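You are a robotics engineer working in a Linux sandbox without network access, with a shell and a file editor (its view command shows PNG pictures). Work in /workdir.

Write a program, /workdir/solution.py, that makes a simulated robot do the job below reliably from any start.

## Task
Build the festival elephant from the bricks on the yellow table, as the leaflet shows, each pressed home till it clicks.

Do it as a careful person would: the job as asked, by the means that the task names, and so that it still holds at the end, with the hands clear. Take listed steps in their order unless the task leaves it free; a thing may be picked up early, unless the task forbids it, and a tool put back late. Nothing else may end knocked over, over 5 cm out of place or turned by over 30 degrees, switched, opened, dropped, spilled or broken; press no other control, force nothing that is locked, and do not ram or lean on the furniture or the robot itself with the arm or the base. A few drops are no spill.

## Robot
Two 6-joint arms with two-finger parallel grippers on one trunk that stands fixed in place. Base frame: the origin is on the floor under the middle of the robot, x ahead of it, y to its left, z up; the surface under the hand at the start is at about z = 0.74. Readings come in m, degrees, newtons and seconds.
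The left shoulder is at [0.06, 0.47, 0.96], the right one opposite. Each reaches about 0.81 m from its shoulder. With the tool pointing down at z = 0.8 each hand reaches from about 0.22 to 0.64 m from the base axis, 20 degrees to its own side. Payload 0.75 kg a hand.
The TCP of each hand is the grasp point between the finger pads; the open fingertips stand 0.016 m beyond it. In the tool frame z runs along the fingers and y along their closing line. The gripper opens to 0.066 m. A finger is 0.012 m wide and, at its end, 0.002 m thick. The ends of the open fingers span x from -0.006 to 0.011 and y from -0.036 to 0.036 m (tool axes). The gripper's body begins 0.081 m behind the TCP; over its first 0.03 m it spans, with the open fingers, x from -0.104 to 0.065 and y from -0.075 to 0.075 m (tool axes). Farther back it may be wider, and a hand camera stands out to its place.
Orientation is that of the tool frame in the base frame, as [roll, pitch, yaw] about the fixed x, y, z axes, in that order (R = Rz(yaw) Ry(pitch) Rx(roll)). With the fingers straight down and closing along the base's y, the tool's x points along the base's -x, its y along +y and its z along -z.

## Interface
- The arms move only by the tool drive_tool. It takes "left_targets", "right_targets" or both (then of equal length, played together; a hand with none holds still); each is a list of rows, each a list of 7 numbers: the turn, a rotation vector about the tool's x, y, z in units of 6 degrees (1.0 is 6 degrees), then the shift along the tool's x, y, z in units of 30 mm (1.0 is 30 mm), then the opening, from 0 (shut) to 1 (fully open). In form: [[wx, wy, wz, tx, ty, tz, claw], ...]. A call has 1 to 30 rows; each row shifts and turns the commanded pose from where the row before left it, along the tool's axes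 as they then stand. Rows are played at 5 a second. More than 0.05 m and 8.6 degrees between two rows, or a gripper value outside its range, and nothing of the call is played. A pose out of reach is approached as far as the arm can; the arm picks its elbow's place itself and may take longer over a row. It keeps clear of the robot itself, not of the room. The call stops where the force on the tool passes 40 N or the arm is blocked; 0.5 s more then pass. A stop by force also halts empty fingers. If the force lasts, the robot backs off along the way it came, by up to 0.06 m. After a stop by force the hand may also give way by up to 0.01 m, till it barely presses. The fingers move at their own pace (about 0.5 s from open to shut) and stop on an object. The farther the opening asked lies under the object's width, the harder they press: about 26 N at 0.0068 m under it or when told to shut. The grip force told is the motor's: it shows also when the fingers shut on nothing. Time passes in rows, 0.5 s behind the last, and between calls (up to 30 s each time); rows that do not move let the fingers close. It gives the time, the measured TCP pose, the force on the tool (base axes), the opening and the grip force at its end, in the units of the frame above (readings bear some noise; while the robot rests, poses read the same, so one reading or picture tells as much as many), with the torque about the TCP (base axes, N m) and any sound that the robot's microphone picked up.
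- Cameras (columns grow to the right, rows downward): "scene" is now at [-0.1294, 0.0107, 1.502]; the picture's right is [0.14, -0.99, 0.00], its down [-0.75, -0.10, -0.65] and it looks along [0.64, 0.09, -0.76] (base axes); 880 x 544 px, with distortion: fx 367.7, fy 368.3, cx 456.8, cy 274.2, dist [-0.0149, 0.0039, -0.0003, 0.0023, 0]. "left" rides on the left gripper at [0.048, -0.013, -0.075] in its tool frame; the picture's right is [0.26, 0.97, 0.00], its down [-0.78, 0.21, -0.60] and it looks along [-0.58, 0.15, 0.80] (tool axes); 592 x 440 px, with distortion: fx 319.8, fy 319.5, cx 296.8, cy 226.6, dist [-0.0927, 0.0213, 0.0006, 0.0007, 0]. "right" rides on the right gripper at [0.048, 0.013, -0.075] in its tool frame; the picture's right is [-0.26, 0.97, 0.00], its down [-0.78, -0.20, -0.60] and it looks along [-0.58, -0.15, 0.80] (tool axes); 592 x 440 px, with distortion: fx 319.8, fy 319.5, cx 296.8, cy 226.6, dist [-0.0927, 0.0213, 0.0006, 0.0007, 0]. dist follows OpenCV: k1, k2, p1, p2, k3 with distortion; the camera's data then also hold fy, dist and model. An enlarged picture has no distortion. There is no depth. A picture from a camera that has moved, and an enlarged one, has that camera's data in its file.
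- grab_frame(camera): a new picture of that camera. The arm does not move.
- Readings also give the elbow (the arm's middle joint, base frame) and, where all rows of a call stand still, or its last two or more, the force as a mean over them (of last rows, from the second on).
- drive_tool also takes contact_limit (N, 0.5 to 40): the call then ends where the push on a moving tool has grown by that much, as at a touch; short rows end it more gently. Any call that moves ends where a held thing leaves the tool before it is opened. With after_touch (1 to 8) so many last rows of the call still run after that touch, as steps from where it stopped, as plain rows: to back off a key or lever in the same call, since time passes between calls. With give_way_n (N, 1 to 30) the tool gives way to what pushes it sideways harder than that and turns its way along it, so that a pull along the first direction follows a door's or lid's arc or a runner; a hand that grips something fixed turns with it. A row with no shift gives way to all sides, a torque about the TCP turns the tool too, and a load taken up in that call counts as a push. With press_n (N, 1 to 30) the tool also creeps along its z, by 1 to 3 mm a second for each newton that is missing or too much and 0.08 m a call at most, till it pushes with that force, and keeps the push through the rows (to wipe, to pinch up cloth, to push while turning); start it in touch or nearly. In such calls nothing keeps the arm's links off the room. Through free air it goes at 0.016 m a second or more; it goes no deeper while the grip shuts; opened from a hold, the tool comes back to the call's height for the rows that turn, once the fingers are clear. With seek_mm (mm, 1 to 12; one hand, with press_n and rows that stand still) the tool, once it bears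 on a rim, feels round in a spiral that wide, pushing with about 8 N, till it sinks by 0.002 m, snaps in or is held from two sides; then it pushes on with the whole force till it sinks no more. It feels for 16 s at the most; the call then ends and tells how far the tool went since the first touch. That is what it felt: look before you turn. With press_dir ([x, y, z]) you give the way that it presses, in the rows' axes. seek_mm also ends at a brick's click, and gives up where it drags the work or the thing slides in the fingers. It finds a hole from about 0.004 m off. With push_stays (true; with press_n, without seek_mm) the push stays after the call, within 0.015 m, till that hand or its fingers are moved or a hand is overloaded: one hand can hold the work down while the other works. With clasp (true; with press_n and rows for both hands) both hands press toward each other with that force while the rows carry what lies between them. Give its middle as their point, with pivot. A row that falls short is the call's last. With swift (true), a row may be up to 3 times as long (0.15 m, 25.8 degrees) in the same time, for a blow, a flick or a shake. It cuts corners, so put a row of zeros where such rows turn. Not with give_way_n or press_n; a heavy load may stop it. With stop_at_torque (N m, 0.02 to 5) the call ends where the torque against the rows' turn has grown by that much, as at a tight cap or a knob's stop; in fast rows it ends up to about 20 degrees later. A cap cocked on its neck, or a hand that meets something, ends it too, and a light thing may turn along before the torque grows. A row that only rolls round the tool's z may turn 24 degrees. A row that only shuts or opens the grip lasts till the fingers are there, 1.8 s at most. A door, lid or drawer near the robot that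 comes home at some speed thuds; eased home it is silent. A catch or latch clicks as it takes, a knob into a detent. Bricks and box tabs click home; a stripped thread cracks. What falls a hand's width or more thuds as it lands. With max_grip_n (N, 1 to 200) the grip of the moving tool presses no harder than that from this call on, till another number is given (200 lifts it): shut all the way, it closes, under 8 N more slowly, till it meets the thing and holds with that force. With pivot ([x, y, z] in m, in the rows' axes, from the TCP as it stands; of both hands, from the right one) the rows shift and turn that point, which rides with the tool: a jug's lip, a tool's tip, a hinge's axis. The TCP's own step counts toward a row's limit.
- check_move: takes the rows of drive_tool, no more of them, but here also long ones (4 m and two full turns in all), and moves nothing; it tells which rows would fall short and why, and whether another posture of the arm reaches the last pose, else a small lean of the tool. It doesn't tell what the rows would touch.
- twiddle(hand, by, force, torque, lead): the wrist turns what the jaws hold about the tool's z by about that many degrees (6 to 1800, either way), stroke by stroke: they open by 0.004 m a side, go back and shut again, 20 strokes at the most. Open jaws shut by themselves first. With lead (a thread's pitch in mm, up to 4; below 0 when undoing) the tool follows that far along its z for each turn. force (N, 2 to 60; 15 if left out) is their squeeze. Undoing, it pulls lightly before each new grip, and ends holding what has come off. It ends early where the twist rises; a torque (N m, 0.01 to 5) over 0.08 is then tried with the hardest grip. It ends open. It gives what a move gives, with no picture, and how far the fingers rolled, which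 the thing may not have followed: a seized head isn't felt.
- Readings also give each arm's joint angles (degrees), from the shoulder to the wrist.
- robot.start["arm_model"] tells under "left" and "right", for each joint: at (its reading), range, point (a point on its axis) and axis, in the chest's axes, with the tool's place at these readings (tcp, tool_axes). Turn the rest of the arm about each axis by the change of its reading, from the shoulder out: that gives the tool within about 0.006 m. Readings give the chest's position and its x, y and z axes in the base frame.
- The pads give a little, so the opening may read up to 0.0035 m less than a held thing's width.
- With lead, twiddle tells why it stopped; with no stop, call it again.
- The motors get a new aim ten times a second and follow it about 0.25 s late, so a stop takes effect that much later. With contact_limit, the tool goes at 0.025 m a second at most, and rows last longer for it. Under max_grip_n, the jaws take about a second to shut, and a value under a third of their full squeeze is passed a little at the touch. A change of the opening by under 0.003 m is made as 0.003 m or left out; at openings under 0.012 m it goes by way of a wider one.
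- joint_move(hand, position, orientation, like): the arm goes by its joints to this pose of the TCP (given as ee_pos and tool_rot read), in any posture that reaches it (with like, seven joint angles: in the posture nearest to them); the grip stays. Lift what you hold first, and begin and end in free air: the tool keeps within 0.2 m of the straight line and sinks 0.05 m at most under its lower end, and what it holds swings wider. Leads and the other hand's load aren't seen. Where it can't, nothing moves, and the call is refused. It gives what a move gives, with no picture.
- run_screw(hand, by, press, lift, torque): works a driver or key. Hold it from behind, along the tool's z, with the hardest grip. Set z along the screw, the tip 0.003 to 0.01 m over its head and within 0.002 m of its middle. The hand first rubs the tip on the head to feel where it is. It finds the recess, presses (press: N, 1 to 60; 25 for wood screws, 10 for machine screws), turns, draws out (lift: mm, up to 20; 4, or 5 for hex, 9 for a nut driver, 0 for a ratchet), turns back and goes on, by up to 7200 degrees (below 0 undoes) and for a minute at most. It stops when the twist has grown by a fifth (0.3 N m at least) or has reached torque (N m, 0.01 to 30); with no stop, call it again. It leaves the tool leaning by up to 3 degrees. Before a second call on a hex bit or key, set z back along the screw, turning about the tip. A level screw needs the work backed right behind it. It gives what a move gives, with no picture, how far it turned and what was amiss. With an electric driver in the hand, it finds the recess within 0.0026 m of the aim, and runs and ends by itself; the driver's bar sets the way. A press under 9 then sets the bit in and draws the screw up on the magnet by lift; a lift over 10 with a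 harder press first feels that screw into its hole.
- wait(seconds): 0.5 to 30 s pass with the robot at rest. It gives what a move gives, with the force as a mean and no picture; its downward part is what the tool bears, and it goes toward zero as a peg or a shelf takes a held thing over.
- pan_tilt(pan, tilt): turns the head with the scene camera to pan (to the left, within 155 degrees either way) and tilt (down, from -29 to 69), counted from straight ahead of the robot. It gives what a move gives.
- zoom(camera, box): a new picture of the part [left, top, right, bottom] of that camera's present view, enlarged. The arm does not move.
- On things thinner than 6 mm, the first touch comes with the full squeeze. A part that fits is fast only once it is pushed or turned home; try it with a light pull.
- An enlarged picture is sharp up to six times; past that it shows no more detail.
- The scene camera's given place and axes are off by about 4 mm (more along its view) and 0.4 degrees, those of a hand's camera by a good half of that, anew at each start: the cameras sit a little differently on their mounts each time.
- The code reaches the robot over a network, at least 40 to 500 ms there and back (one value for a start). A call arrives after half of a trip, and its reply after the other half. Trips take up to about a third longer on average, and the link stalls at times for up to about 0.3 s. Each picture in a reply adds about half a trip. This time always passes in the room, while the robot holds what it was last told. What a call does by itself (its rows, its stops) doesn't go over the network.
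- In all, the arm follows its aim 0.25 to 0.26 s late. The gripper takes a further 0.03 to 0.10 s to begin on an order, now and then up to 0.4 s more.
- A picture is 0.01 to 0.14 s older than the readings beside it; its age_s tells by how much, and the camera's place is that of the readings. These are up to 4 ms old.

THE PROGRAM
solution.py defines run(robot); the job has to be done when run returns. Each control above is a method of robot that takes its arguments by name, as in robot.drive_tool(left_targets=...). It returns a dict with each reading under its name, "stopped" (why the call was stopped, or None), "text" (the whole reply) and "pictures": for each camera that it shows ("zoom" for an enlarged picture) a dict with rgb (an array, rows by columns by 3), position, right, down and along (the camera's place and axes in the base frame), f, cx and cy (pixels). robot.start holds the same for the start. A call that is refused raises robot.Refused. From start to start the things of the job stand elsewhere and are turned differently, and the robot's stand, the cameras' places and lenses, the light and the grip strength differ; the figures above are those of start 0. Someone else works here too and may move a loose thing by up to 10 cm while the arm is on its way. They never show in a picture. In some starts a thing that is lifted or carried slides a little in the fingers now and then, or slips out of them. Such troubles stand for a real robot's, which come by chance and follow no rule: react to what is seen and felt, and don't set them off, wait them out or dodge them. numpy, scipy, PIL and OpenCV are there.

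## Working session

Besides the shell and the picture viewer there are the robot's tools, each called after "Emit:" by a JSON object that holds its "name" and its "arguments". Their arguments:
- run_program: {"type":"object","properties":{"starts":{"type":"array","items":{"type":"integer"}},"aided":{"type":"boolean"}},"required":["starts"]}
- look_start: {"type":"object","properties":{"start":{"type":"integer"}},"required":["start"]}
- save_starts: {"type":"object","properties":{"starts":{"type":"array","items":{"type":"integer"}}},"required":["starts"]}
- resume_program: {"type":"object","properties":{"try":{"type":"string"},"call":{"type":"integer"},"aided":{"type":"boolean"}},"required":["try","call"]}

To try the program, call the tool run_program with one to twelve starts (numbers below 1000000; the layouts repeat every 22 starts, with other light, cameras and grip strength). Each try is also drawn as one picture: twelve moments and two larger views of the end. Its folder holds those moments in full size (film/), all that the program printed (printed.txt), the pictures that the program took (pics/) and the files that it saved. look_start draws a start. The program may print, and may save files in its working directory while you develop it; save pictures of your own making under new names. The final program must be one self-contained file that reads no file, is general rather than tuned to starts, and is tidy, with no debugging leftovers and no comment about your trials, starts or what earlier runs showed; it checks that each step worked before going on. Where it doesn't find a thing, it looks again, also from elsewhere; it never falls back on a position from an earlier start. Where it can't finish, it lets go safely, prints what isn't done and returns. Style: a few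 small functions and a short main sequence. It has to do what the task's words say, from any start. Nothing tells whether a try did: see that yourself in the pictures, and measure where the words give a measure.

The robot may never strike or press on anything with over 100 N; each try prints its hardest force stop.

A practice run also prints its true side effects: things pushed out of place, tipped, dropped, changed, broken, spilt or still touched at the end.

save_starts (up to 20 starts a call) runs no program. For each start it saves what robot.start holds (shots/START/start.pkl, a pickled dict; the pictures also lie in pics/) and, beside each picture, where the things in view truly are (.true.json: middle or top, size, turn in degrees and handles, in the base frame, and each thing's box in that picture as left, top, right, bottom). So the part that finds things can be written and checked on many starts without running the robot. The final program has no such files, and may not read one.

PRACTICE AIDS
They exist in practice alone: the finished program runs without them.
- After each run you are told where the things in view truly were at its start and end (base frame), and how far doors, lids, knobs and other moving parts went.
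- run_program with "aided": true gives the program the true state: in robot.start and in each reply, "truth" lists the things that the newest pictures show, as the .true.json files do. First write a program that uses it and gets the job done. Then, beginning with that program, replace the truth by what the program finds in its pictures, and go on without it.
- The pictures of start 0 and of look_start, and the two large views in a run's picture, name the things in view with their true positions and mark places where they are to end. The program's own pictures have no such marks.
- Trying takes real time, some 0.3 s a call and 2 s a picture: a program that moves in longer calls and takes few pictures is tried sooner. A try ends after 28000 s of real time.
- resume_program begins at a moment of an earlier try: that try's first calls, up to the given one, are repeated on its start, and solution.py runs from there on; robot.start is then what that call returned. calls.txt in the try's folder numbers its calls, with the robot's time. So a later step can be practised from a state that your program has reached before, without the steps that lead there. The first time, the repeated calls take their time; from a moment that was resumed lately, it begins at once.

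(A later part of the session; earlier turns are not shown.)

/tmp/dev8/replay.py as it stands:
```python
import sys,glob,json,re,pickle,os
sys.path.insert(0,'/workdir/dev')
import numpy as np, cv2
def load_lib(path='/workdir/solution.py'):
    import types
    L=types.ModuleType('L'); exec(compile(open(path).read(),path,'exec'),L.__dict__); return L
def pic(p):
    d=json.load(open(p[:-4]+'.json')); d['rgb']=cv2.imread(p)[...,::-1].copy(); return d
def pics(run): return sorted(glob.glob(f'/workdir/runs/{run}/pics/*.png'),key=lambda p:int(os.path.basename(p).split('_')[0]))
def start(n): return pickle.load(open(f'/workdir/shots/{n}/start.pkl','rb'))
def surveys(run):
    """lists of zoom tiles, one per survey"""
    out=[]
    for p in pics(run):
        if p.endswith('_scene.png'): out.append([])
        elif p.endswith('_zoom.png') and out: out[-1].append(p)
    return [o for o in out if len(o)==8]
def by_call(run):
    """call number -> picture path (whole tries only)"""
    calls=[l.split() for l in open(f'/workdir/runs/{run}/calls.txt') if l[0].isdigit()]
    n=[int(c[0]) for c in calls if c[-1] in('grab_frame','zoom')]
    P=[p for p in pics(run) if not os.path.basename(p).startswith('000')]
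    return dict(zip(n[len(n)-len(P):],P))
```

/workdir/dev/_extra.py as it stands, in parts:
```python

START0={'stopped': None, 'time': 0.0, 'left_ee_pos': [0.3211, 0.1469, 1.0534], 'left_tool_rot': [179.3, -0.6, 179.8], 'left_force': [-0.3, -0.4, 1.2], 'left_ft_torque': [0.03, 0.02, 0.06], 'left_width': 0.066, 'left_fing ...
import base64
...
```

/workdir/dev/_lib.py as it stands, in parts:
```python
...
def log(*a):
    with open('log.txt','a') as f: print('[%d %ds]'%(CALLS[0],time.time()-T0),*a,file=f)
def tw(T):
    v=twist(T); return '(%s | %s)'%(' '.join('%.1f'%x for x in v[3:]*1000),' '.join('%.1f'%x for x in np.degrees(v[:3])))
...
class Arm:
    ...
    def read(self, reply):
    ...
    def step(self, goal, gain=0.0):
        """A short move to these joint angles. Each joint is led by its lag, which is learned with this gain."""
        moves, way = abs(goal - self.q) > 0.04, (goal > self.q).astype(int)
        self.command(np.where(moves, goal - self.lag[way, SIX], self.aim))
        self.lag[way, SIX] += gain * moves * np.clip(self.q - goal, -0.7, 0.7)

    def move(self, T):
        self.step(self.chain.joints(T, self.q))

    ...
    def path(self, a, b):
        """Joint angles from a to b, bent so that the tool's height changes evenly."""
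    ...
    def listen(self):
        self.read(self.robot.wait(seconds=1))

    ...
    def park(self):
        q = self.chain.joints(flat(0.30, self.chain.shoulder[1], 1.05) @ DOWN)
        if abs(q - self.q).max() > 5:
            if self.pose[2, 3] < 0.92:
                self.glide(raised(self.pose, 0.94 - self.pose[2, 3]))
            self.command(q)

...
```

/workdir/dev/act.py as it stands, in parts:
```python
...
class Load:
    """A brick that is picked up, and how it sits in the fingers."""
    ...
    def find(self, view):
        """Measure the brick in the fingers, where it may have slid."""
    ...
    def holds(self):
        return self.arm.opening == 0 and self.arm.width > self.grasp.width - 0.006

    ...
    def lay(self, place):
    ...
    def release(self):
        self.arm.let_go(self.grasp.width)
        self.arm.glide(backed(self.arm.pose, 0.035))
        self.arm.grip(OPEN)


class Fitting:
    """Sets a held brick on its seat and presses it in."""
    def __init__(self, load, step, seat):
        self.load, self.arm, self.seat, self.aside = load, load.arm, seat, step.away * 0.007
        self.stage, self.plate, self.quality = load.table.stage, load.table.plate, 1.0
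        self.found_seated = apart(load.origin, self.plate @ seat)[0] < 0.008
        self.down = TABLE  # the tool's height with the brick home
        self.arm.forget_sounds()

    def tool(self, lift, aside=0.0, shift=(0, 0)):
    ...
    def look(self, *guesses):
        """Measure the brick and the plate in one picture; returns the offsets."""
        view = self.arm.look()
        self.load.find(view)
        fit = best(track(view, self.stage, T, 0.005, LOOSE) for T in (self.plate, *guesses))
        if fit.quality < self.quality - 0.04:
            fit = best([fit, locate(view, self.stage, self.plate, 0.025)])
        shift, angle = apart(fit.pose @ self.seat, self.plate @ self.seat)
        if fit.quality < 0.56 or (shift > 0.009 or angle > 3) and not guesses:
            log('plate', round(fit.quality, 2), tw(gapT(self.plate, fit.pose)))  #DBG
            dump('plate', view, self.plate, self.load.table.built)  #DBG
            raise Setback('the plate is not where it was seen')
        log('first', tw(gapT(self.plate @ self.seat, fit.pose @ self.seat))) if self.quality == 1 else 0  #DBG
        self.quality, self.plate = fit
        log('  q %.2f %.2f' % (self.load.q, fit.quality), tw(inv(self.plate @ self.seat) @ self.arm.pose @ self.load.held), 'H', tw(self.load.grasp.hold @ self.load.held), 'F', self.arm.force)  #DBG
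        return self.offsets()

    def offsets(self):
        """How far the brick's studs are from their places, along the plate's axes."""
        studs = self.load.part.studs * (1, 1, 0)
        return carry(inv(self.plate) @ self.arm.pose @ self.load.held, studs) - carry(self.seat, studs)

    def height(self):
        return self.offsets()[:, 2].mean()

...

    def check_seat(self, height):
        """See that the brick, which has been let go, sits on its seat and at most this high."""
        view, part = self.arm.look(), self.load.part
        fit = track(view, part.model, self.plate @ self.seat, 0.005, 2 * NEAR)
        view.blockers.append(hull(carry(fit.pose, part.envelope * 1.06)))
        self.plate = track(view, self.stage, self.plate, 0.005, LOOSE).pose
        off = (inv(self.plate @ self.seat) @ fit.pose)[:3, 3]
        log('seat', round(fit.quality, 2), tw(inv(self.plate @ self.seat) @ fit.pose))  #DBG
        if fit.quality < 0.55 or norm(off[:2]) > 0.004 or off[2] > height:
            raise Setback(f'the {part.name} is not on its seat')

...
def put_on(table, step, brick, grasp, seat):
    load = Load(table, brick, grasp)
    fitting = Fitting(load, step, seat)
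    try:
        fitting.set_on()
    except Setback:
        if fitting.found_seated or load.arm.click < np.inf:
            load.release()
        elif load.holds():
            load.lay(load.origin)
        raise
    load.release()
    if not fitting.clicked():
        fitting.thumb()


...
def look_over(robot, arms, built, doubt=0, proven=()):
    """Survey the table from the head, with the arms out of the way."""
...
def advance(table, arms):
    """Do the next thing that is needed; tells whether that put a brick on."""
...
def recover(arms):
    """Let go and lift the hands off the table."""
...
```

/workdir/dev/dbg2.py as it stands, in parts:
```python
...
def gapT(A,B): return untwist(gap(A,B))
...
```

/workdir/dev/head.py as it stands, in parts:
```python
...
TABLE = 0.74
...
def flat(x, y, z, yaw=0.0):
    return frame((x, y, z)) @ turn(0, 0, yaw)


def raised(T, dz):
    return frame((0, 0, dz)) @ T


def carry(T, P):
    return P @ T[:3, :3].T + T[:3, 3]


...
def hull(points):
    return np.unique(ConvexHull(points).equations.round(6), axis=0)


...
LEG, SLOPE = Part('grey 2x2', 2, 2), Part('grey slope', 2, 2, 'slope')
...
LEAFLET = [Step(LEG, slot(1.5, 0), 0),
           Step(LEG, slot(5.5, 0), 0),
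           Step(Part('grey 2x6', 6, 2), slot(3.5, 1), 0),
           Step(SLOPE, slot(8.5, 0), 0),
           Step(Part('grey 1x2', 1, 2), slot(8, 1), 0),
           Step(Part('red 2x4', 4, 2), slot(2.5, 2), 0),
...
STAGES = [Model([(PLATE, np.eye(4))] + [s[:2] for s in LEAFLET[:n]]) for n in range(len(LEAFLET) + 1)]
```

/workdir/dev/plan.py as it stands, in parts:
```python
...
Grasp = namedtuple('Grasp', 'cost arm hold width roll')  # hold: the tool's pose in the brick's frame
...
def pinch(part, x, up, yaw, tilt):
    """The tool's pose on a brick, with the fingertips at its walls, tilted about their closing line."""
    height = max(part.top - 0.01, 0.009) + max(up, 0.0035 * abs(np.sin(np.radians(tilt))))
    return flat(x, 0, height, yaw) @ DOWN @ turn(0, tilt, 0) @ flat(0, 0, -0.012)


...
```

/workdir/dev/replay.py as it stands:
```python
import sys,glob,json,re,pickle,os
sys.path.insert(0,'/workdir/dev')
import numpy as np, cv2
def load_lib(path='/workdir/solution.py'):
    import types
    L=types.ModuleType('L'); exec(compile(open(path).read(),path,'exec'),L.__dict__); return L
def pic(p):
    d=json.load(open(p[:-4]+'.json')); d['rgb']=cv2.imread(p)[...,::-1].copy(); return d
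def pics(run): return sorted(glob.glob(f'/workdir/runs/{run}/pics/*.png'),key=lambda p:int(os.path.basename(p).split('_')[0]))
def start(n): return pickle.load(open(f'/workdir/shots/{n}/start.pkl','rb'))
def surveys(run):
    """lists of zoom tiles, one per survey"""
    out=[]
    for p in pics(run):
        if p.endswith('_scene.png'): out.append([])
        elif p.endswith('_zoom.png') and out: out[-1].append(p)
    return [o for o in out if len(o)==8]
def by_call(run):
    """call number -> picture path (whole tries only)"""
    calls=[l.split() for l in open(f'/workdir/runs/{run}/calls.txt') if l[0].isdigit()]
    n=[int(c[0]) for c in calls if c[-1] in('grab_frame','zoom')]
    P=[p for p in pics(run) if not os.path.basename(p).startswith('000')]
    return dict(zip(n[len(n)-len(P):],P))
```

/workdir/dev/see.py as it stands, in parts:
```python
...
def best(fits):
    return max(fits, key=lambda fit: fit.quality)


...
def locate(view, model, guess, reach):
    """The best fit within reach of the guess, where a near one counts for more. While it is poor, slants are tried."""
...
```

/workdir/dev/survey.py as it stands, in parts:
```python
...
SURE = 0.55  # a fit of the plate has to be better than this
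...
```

View /workdir/runs/102_start6613/film.png

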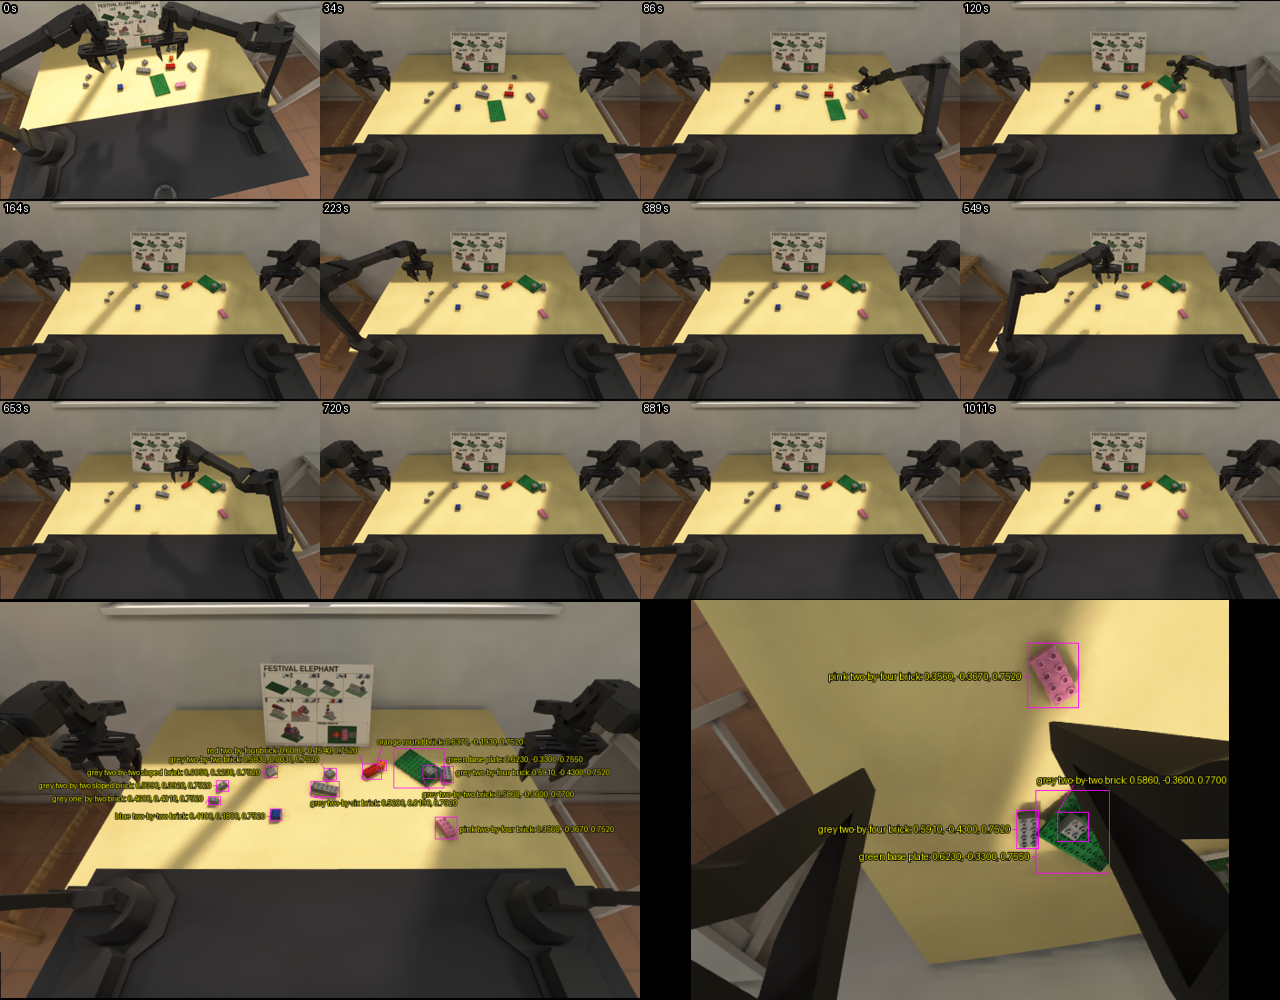

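```bash
cd /workdir && python - <<'EOF'
import sys; sys.path.insert(0,'/workdir/dev')
from replay import *
run='102_start6613'
bc=by_call(run)
out=[]
for l in open(f'/workdir/runs/{run}/calls.txt'):
    c=l.split()
    if not c[0].isdigit(): print(l); continue
    n=int(c[0])
    if n<240 and c[-1]!='zoom': out.append(f"{n}:{c[1]} {c[-1][:5]}"+(' '+bc[n].split('/')[-1][:-4] if n in bc else ''))
print(' | '.join(out))
EOF
```

```text
1:1.4 pan_t | 2:3.4 joint | 3:5.2 joint | 4:5.3 grab_ 005_scene | 13:15.1 joint | 14:15.2 grab_ 016_right | 15:16.7 drive | 16:16.8 grab_ 018_right | 17:17.9 joint | 18:18.0 grab_ 020_right | 19:19.4 drive | 20:23.3 drive | 21:23.4 grab_ 024_right | 22:24.5 joint | 23:25.3 joint | 24:26.4 drive | 25:27.3 joint | 26:28.3 drive | 27:29.3 drive | 28:30.6 drive | 29:32.2 drive | 30:33.5 joint | 31:33.6 grab_ 035_scene | 40:43.1 joint | 41:43.3 grab_ 046_right | 42:45.1 drive | 43:46.0 joint | 44:46.9 joint | 45:49.5 drive | 46:50.4 drive | 47:50.5 grab_ 053_right | 48:53.2 drive | 49:54.4 drive | 50:55.6 drive | 51:57.1 drive | 52:58.7 joint | 53:58.8 grab_ 060_scene | 62:68.4 joint | 63:69.3 drive | 64:69.4 grab_ 072_right | 65:71.8 drive | 66:72.0 grab_ 074_right | 67:73.2 joint | 68:73.3 grab_ 076_right | 69:74.9 drive | 70:80.4 drive | 71:80.5 grab_ 081_right | 72:81.5 joint | 73:82.4 joint | 74:84.2 drive | 75:85.0 joint | 76:86.3 drive | 77:87.3 drive | 78:88.6 drive | 79:90.4 drive | 80:92.2 joint | 81:92.3 grab_ 093_scene | 90:101.3 joint | 91:101.4 grab_ 104_right | 92:103.6 joint | 93:103.7 grab_ 106_right | 94:105.5 drive | 95:105.6 grab_ 108_right | 96:107.1 joint | 97:107.3 grab_ 111_right | 98:108.7 drive | 99:112.3 drive | 100:112.5 grab_ 114_right | 101:114.0 joint | 102:114.1 grab_ 117_right | 103:118.2 drive | 104:118.3 grab_ 119_right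 | 105:120.2 drive | 106:121.1 joint | 107:122.3 drive | 108:123.6 drive | 109:124.8 drive | 110:126.2 drive | 111:128.3 joint | 112:128.5 grab_ 129_scene | 121:132.8 joint | 122:133.0 grab_ 139_left | 123:135.2 joint | 124:137.5 joint | 125:137.6 grab_ 143_right | 126:139.8 joint | 127:141.9 joint | 128:142.1 grab_ 146_left | 129:144.1 joint | 130:145.9 joint | 131:146.1 grab_ 150_right | 132:148.0 joint | 133:149.8 joint | 134:149.9 grab_ 153_left | 135:151.5 joint | 136:153.0 joint | 137:153.1 grab_ 156_right | 138:154.6 joint | 139:156.9 joint | 140:157.0 grab_ 160_left | 141:159.2 joint | 142:161.4 joint | 143:161.5 grab_ 163_right | 144:163.7 joint | 145:165.5 joint | 146:165.6 grab_ 167_left | 147:167.3 joint | 148:169.0 joint | 149:169.1 grab_ 170_right | 150:170.8 joint | 151:172.4 joint | 152:172.6 grab_ 174_left | 153:174.1 joint | 154:175.6 joint | 155:175.7 grab_ 177_right | 156:177.2 joint | 157:177.6 grab_ 179_scene | 166:182.0 joint | 167:182.1 grab_ 189_left | 168:184.2 joint | 169:186.4 joint | 170:186.5 grab_ 192_right | 171:188.6 joint | 172:190.9 joint | 173:191.1 grab_ 196_left | 174:193.1 joint | 175:195.2 joint | 176:195.3 grab_ 199_right | 177:197.4 joint | 178:199.2 joint | 179:199.3 grab_ 203_left | 180:201.0 joint | 181:202.8 joint | 182:202.9 grab_ 206_right | 183:204.6 joint | 184:206.8 joint | 185:207.0 grab_ 209_left | 186:209.1 joint | 187:211.3 joint | 188:211.4 grab_ 213_right | 189:213.6 joint | 190:215.6 joint | 191:215.8 grab_ 216_left | 192:217.5 joint | 193:219.3 joint | 194:219.5 grab_ 219_right | 195:221.3 joint | 196:223.1 joint | 197:223.2 grab_ 223_left | 198:224.8 joint | 199:226.4 joint | 200:226.5 grab_ 226_right | 201:228.1 joint | 202:258.2 grab_ 228_scene | 211:262.7 joint | 212:262.9 grab_ 238_left | 213:265.1 joint | 214:267.2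 joint | 215:267.4 grab_ 241_right | 216:269.5 joint | 217:271.6 joint | 218:271.7 grab_ 244_left | 219:273.6 joint | 220:275.7 joint | 221:275.9 grab_ 248_right | 222:277.9 joint | 223:279.7 joint | 224:279.8 grab_ 251_left | 225:281.5 joint | 226:283.1 joint | 227:283.3 grab_ 254_right | 228:284.9 joint | 229:287.2 joint | 230:287.3 grab_ 257_left | 231:289.5 joint | 232:291.7 joint | 233:291.8 grab_ 261_right | 234:293.9 joint | 235:295.8 joint | 236:295.9 grab_ 264_left | 237:297.7 joint | 238:299.4 joint | 239:299.5 grab_ 267_right
```

```bash
cd /workdir && python - <<'EOF'
import sys; sys.path.insert(0,'/workdir/dev')
from replay import *
run='102_start6613'
bc=by_call(run)
sel=[91,95,97,100,102,104]
for k in sel: print(k, {a:b for a,b in pic(bc[k]).items() if a in('position','along','age_s')})
im=[cv2.putText(cv2.imread(bc[k]),str(k),(10,30),0,1,(0,0,255),2) for k in sel]
cv2.imwrite('/workdir/tmp_6613.png',np.vstack([np.hstack(im[i:i+2]) for i in range(0,6,2)]))
EOF
```

```text
91 {'position': [0.2924, -0.1989, 0.906], 'along': [0.609, -0.0654, -0.7904], 'age_s': 0.054}
95 {'position': [0.5467, -0.389, 0.8699], 'along': [0.5655, 0.2704, -0.7792], 'age_s': 0.031}
97 {'position': [0.5463, -0.3907, 0.8383], 'along': [0.5457, 0.2794, -0.7901], 'age_s': 0.051}
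100 {'position': [0.2986, -0.198, 0.895], 'along': [0.6207, -0.0211, -0.7837], 'age_s': 0.03}
102 {'position': [0.2965, -0.1979, 0.8607], 'along': [0.613, -0.0325, -0.7895], 'age_s': 0.03}
104 {'position': [0.5456, -0.3883, 0.8685], 'along': [0.5489, 0.2882, -0.7847], 'age_s': 0.057}
```

View /workdir/tmp_6613.png

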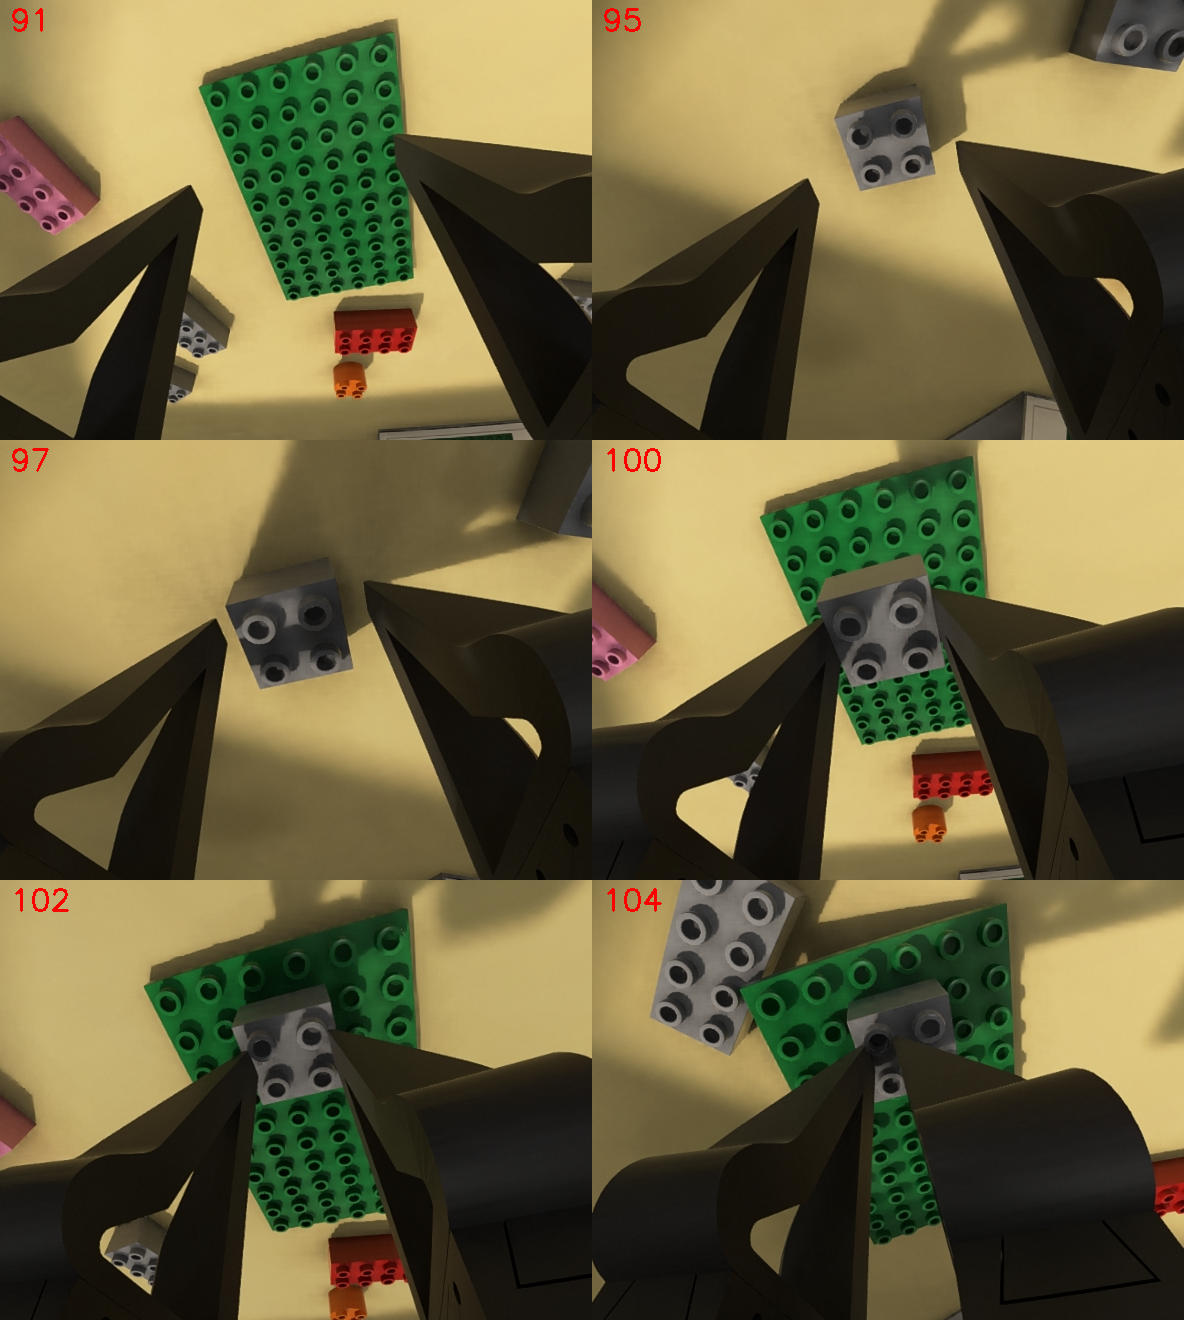

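Emit:
{"name": "save_starts", "arguments": {"starts": [6613]}}

```text
shots/6613: start.pkl, pics/000_scene.true.json, pics/000_right.true.json, pics/000_left.true.json
```

```bash
cd /workdir && python - <<'EOF'
def sub(path, old, new):
    s = open(path).read(); assert s.count(old) == 1, (path, old, s.count(old)); open(path, 'w').write(s.replace(old, new))
sub('dev/act.py', '''    def check_seat(self, height):''', '''    def sticks(self):
        """Whether the held brick sticks to the work. It is lifted a little, and lowered again unless the work stays down."""
        arm, low = self.arm, self.arm.pose
        if self.height() > 0.03:
            return False
        with suppress(Setback):
            arm.move(raised(low, 0.015))
        view, brick = arm.look(), carry(arm.pose @ self.load.held, self.load.part.envelope * 1.06)
        view.blockers.append(hull(np.vstack([brick, brick - (0, 0, 0.015)])))
        fit = best(locate(view, self.stage, raised(self.plate, up), 0.025) for up in (0, 0.015))
        log('STICKS', round(fit.quality, 2), tw(gapT(self.plate @ self.seat, fit.pose @ self.seat)), arm.width)  #DBG
        if fit.quality > SURE and ((fit.pose - self.plate) @ self.seat)[2, 3] < 0.004:
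            return False
        arm.move(low)
        return True

    def check_seat(self, height):''')
sub('dev/act.py', '''        if fitting.found_seated or load.arm.click < np.inf:''', '''        if fitting.found_seated or load.arm.click < np.inf or load.holds() and fitting.sticks():''')
EOF
cat > dev/r26.py <<'EOF'
def go(robot, arms):
    arm = arms[1]; step = LEAFLET[0]
    log('first', arm.width, robot.first['right_finger_force'], robot.first.get('heard'))
    arm.opening = 0
    class Tb: stage = STAGES[0]; built = 0
    fit = locate(arm.look(), STAGES[0], flat(0.395, -0.21, 0.74, 7), 0.035)
    log('plate', fit.quality, tw(fit.pose)); Tb.plate = fit.pose
    load = Load.__new__(Load)
    hold = pinch(LEG, 0, 0.0015, 0, 0)
    load.table, load.arm, load.part, load.grasp = Tb, arm, LEG, Grasp(0, arm, hold, 0.0316, np.eye(4))
    load.held, load.origin = inv(hold), flat(0.59, -0.38, 0.74, 20)
    fitting = Fitting(load, step, step.slot)
    log('height', fitting.height(), fitting.offsets())
    s = fitting.sticks(); log('sticks', s, load.holds())
    if s: load.release()
    recover(arms)
    built = 0
    for k in range(1, 5):
        try:
            if advance(look_over(robot, arms, built, k if not built else 0), arms): built += 1
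            if built == 2: break
        except Setback as e: log('!!', e); recover(arms)
    for a in arms: a.park()
EOF
python rs.py 6613 r26.py
```

```text
(no output)
```

Emit:
{"name": "resume_program", "arguments": {"try": "102_start6613", "call": 102}}

```text
start 6613: the program ran to its end; ended at 257 s after 138 calls; force stops 0; side effects: none; picture: runs/104_start6613/film.png
truly, at the start (base frame, m): green base plate middle [0.389, -0.071, 0.745], turned 7.0 degrees; grey two-by-two brick middle [0.593, 0.003, 0.752], turned -140.0 degrees; grey two-by-two brick middle [0.7, -0.23, 0.752], turned -175.0 degrees; grey two-by-six brick middle [0.52, 0.019, 0.752], turned -107.0 degrees; grey two-by-two sloped brick middle [0.605, 0.223, 0.752], turned -141.0 degrees; grey one-by-two brick middle [0.468, 0.401, 0.752], turned -98.0 degrees; red two-by-four brick middle [0.523, -0.169, 0.752], turned -94.0 degrees; grey two-by-four brick middle [0.497, -0.317, 0.752], turned -158.0 degrees; pink two-by-four brick middle [0.357, -0.203, 0.752], turned 92.0 degrees; grey two-by-two sloped brick middle [0.539, 0.392, 0.752], turned 46.0 degrees; blue two-by-two brick middle [0.41, 0.18, 0.752], turned 2.0 degrees; orange round brick middle [0.598, -0.19, 0.752], turned 167.0 degrees
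truly, at the end (base frame, m): green base plate middle [0.393, -0.193, 0.745], turned 8.0 degrees; grey two-by-two brick middle [0.304, 0.014, 0.752], turned -152.0 degrees; grey two-by-two brick middle [0.345, -0.2, 0.758], turned -172.0 degrees; grey two-by-six brick middle [0.382, -0.052, 0.752], turned -98.0 degrees; grey two-by-two sloped brick middle [0.605, 0.223, 0.752], turned -141.0 degrees; grey one-by-two brick middle [0.468, 0.401, 0.752], turned -98.0 degrees; red two-by-four brick middle [0.523, -0.169, 0.752], turned -94.0 degrees; grey two-by-four brick middle [0.497, -0.317, 0.752], turned -158.0 degrees; pink two-by-four brick middle [0.356, -0.367, 0.752], turned 21.0 degrees; grey two-by-two sloped brick middle [0.539, 0.392, 0.752], turned 46.0 degrees; blue two-by-two brick middle [0.41, 0.18, 0.752], turned 2.0 degrees; orange round brick middle [0.598, -0.19, 0.752], turned 167.0 degrees
4 | -0.1 -0.2 -0.0)
[34 114s] first (-0.4 -0.9 -3.1 | -0.2 -0.1 -0.0)
[34 114s]   q 0.80 0.83 (0.1 1.6 4.5 | -0.3 -0.4 0.1) H (-0.1 -0.2 -1.2 | 0.2 -0.3 0.2) F [ 0.5 -0.5  5.8]
[36 117s]   q 0.82 0.85 (2.8 2.2 51.8 | 0.0 -0.4 0.1) H (-0.1 -0.2 -1.2 | 0.2 -0.3 0.2) F [ 0.5  0.2 -2.7]
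[38 119s]   q 0.81 0.84 (-0.6 0.6 16.6 | -0.0 0.3 0.1) H (-0.1 -0.2 -1.2 | 0.2 -0.3 0.2) F [-1.   0.3  1. ]
[41 121s]   q 0.81 0.83 (-0.3 0.1 7.0 | -0.1 0.0 0.2) H (-0.1 -0.2 -1.2 | 0.2 -0.3 0.2) F [0.7 0.2 0.6]
[42 122s] lowered
[43 123s] press 7 [-1.1 -0.8 16.1] 5.7
[45 125s]   q 0.79 0.82 (-1.1 0.2 4.5 | 0.1 -0.7 -0.1) H (0.1 -0.3 -1.1 | 0.1 -0.9 0.1) F [ 0.1 -0.4 11.2]
[49 129s]   q 0.81 0.84 (0.0 0.0 6.9 | 0.0 0.0 -0.3) H (0.1 -0.3 -1.1 | 0.1 -0.9 0.1) F [1.2 0.1 0.6]
[50 130s] lowered
[51 131s] press 7 [ 1.5  0.  10.1] 4.6
[53 133s]   q 0.79 0.83 (-0.0 0.2 3.3 | 0.4 -0.1 -0.2) H (0.1 -0.2 -1.1 | 0.1 -1.0 0.1) F [0.7 0.2 9. ]
[54 134s] HEARD click
[54 134s] press 13 [ 2.7  2.1 11.2] 2.0
[71 153s] SURVEY 1 plate q 0.89 [ 0.389 -0.188] 10 [] unknown []
[71 155s] RELAY grey 2x6 [0.514 0.025] roll 0 right t-37 [ 0.378 -0.044]
[74 161s] sight grey 2x6 0.81 (3.1 1.5 -6.4 | 0.3 0.1 0.0)
[76 164s] sight grey 2x6 0.78 (0.1 2.2 1.1 | 0.1 -0.1 0.3)
[76 164s] off (4.3 1.3 -30.0 | -0.4 0.4 0.1)
[78 165s] sight grey 2x6 0.78 (-0.0 -0.5 0.2 | -0.2 0.1 -0.0)
[78 165s] off (2.3 0.6 0.6 | -0.1 0.2 -0.4)
[79 166s] gripped 0.0308 (0.9 1.1 -0.2 | 0.1 -0.0 0.2)
[83 173s] laid (-0.5 -0.8 1.5 | 0.2 -0.4 -0.1) [-0.3 -1.7  6.2]
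[99 192s] SURVEY 1 plate q 0.88 [ 0.389 -0.188] 10 [] unknown []
[99 193s] TUG grey 2x2 [0.586 0.009] left t-40 yaw 80 True [-0.064  0.113]
[101 198s] sight grey 2x2 0.7 (7.5 -6.8 -3.6 | -0.2 0.1 0.2)
[101 199s]    rival grey slope -7
[101 199s]   bias [ 0.2 -0.1 -0.6 -0.3  0.8  0.2] [-6.2  7.8 -1. ]
[104 202s] set (-0.7 -0.1 1.1 | 0.1 0.1 0.0) [-5.3  5.6  5.4]
[105 203s] shut 0.0308
[106 206s] slid (0.9 -2.4 1.9 | -0.1 -0.3 0.0) [ 2.6 -2.3 -0.7]
[120 225s] SURVEY 1 plate q 0.89 [ 0.389 -0.188] 10 [] unknown []
[120 225s] RELAY grey 2x2 [0.521 0.12 ] roll 0 left t-10 [0.298 0.02 ]
[122 230s] sight grey 2x2 0.75 (-0.3 1.3 1.2 | 0.3 0.9 -0.2)
[124 232s] sight grey 2x2 0.75 (0.2 -0.5 0.3 | -0.3 -0.0 -0.2)
[124 232s] off (1.5 -0.2 -29.9 | -0.0 0.7 -0.1)
[126 233s] sight grey 2x2 0.75 (0.5 0.0 0.2 | -0.1 0.0 -0.1)
[126 233s] off (-1.1 1.1 -2.6 | -0.3 -0.3 0.1)
[127 234s] gripped 0.0304 (0.5 0.1 0.5 | -0.2 0.2 -0.3)
[131 241s] laid (-0.7 -0.6 0.9 | -0.0 0.0 0.2) [-1.4  2.3  4.4]
```

```bash
cd /workdir && head -32 runs/104_start6613/log.txt | cut -c1-230; python - <<'EOF'
import sys; sys.path.insert(0,'/workdir/dev')
from replay import *
P=[p for p in pics('104_start6613') if p.endswith('right.png')]
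print(P[:20])
EOF
```

```text
[0 78s] MOUNT left [ 4.667  0.556 -6.556]
[0 78s] MOUNT right [ 0.778  0.556 -1.   ]
[1 79s] first 0.0084 33.1 None
[2 80s] plate 0.7752434375834887 (396.0 -190.2 740.4 | 0.8 -2.0 6.7)
[2 80s] height 0.01634061532880338 [[ 0.    -0.004  0.016]
 [-0.    -0.004  0.017]
 [ 0.    -0.003  0.016]
 [-0.    -0.003  0.017]]
[4 83s] STICKS 0.84 (-2.2 2.3 16.2 | 1.3 6.5 0.9) 0.008
[5 85s] sticks True False
[26 105s] SURVEY 0 plate q 0.85 [ 0.389 -0.188] 11 [('grey 2x2', array([0., 0., 1.]), '(340.9 -192.2 747.5 | -0.4 -0.1 8.0)')] unknown []
[26 105s] PUT 0 grey 2x2 right [ 0.341 -0.192]
[28 109s] sight grey 2x2 0.87 (6.1 -0.1 2.0 | 1.3 -1.7 0.7)
[28 109s]   bias [-0.3  0.5  0.4  0.5  1.2  0.1] [2.2 7.5 3. ]
[30 111s] sight grey 2x2 0.86 (-0.2 -0.5 -0.1 | -0.5 -0.2 -0.1)
[30 111s] off (0.1 -0.3 -32.6 | -0.4 0.3 -0.4)
[32 112s] sight grey 2x2 0.84 (0.0 -0.1 0.3 | 0.1 -0.1 0.0)
[32 112s] off (-0.1 -0.5 -1.5 | -0.0 0.2 0.3)
[33 113s] gripped 0.0304 (0.3 -0.5 0.4 | -0.1 -0.2 -0.0)
[34 114s] first (-0.4 -0.9 -3.1 | -0.2 -0.1 -0.0)
[34 114s]   q 0.80 0.83 (0.1 1.6 4.5 | -0.3 -0.4 0.1) H (-0.1 -0.2 -1.2 | 0.2 -0.3 0.2) F [ 0.5 -0.5  5.8]
[36 117s]   q 0.82 0.85 (2.8 2.2 51.8 | 0.0 -0.4 0.1) H (-0.1 -0.2 -1.2 | 0.2 -0.3 0.2) F [ 0.5  0.2 -2.7]
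[38 119s]   q 0.81 0.84 (-0.6 0.6 16.6 | -0.0 0.3 0.1) H (-0.1 -0.2 -1.2 | 0.2 -0.3 0.2) F [-1.   0.3  1. ]
[41 121s]   q 0.81 0.83 (-0.3 0.1 7.0 | -0.1 0.0 0.2) H (-0.1 -0.2 -1.2 | 0.2 -0.3 0.2) F [0.7 0.2 0.6]
[42 122s] lowered
[43 123s] press 7 [-1.1 -0.8 16.1] 5.7
[45 125s]   q 0.79 0.82 (-1.1 0.2 4.5 | 0.1 -0.7 -0.1) H (0.1 -0.3 -1.1 | 0.1 -0.9 0.1) F [ 0.1 -0.4 11.2]
[49 129s]   q 0.81 0.84 (0.0 0.0 6.9 | 0.0 0.0 -0.3) H (0.1 -0.3 -1.1 | 0.1 -0.9 0.1) F [1.2 0.1 0.6]
[50 130s] lowered
[51 131s] press 7 [ 1.5  0.  10.1] 4.6
[53 133s]   q 0.79 0.83 (-0.0 0.2 3.3 | 0.4 -0.1 -0.2) H (0.1 -0.2 -1.1 | 0.1 -1.0 0.1) F [0.7 0.2 9. ]
[54 134s] HEARD click
['/workdir/runs/104_start6613/pics/119_right.png', '/workdir/runs/104_start6613/pics/121_right.png', '/workdir/runs/104_start6613/pics/123_right.png', '/workdir/runs/104_start6613/pics/150_right.png', '/workdir/runs/104_start6613/pics/152_right.png', '/workdir/runs/104_start6613/pics/154_right.png', '/workdir/runs/104_start6613/pics/156_right.png', '/workdir/runs/104_start6613/pics/158_right.png', '/workdir/runs/104_start6613/pics/161_right.png', '/workdir/runs/104_start6613/pics/164_right.png', '/workdir/runs/104_start6613/pics/168_right.png', '/workdir/runs/104_start6613/pics/173_right.png', '/workdir/runs/104_start6613/pics/177_right.png', '/workdir/runs/104_start6613/pics/200_right.png', '/workdir/runs/104_start6613/pics/202_right.png', '/workdir/runs/104_start6613/pics/204_right.png', '/workdir/runs/104_start6613/pics/208_right.png']
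```

```bash
cd /workdir && python - <<'EOF'
def sub(path, old, new):
    s = open(path).read(); assert s.count(old) == 1, (path, old, s.count(old)); open(path, 'w').write(s.replace(old, new))
s = open('dev/act.py').read()
a, b = s.index('    def sticks(self):'), s.index('    def check_seat(self, height):')
open('dev/act.py', 'w').write(s[:a] + '''    def sticks(self):
        """Whether the held brick sticks to the work. It is lifted a little, and lowered again unless the work stays down."""
        with suppress(Setback):
            self.arm.move(raised(self.near, 0.015))
        view, brick = self.arm.look(), carry(self.arm.pose @ self.load.held, self.load.part.envelope * 1.06)
        view.blockers.append(hull(np.vstack([brick, brick - (0, 0, 0.015)])))
        fit = best(locate(view, self.stage, raised(self.plate, up), 0.025) for up in (0, 0.015))
        log('STICKS', round(fit.quality, 2), tw(gapT(self.plate @ self.seat, fit.pose @ self.seat)), self.arm.width)  #DBG
        if fit.quality > SURE and ((fit.pose - self.plate) @ self.seat)[2, 3] < 0.004:
            return False
        self.arm.move(self.near)
        return True

    def give_up(self):
        """Leave the brick where it is if it may be joined to the work; else lay it back."""
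        self.arm.listen()
        if self.found_seated or self.arm.click < np.inf or self.near is not None and self.load.holds() and self.sticks():
            self.load.release()
        elif self.load.holds():
            self.load.lay(self.load.origin)

''' + s[b:])
sub('dev/act.py', '''        if fitting.found_seated or load.arm.click < np.inf or load.holds() and fitting.sticks():
            load.release()
        elif load.holds():
            load.lay(load.origin)
        raise''', '''        fitting.give_up()
        raise''')
sub('dev/act.py', '''        self.down = TABLE  # the tool's height with the brick home
''', '''        self.down = TABLE  # the tool's height with the brick home
        self.near = None  # its last pose with the brick close to the work
''')
sub('dev/act.py', '''        view = self.arm.look()
        self.load.find(view)
''', '''        view = self.arm.look()
        if self.height() < 0.03:
            self.near = self.arm.pose
        self.load.find(view)
''')
EOF
grep -n "guesses" dev/act.py; grep -n "self.look(" dev/act.py
```

```text
128:    def look(self, *guesses):
134:        fit = best(track(view, self.stage, T, 0.005, LOOSE) for T in (self.plate, *guesses))
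138:        if fit.quality < 0.56 or (shift > 0.009 or angle > 3) and not guesses:
165:            off = self.look()
180:        miss = norm(self.look()[:, :2], axis=1).max()
200:            self.look()
204:            self.look()
206:            self.look()
```

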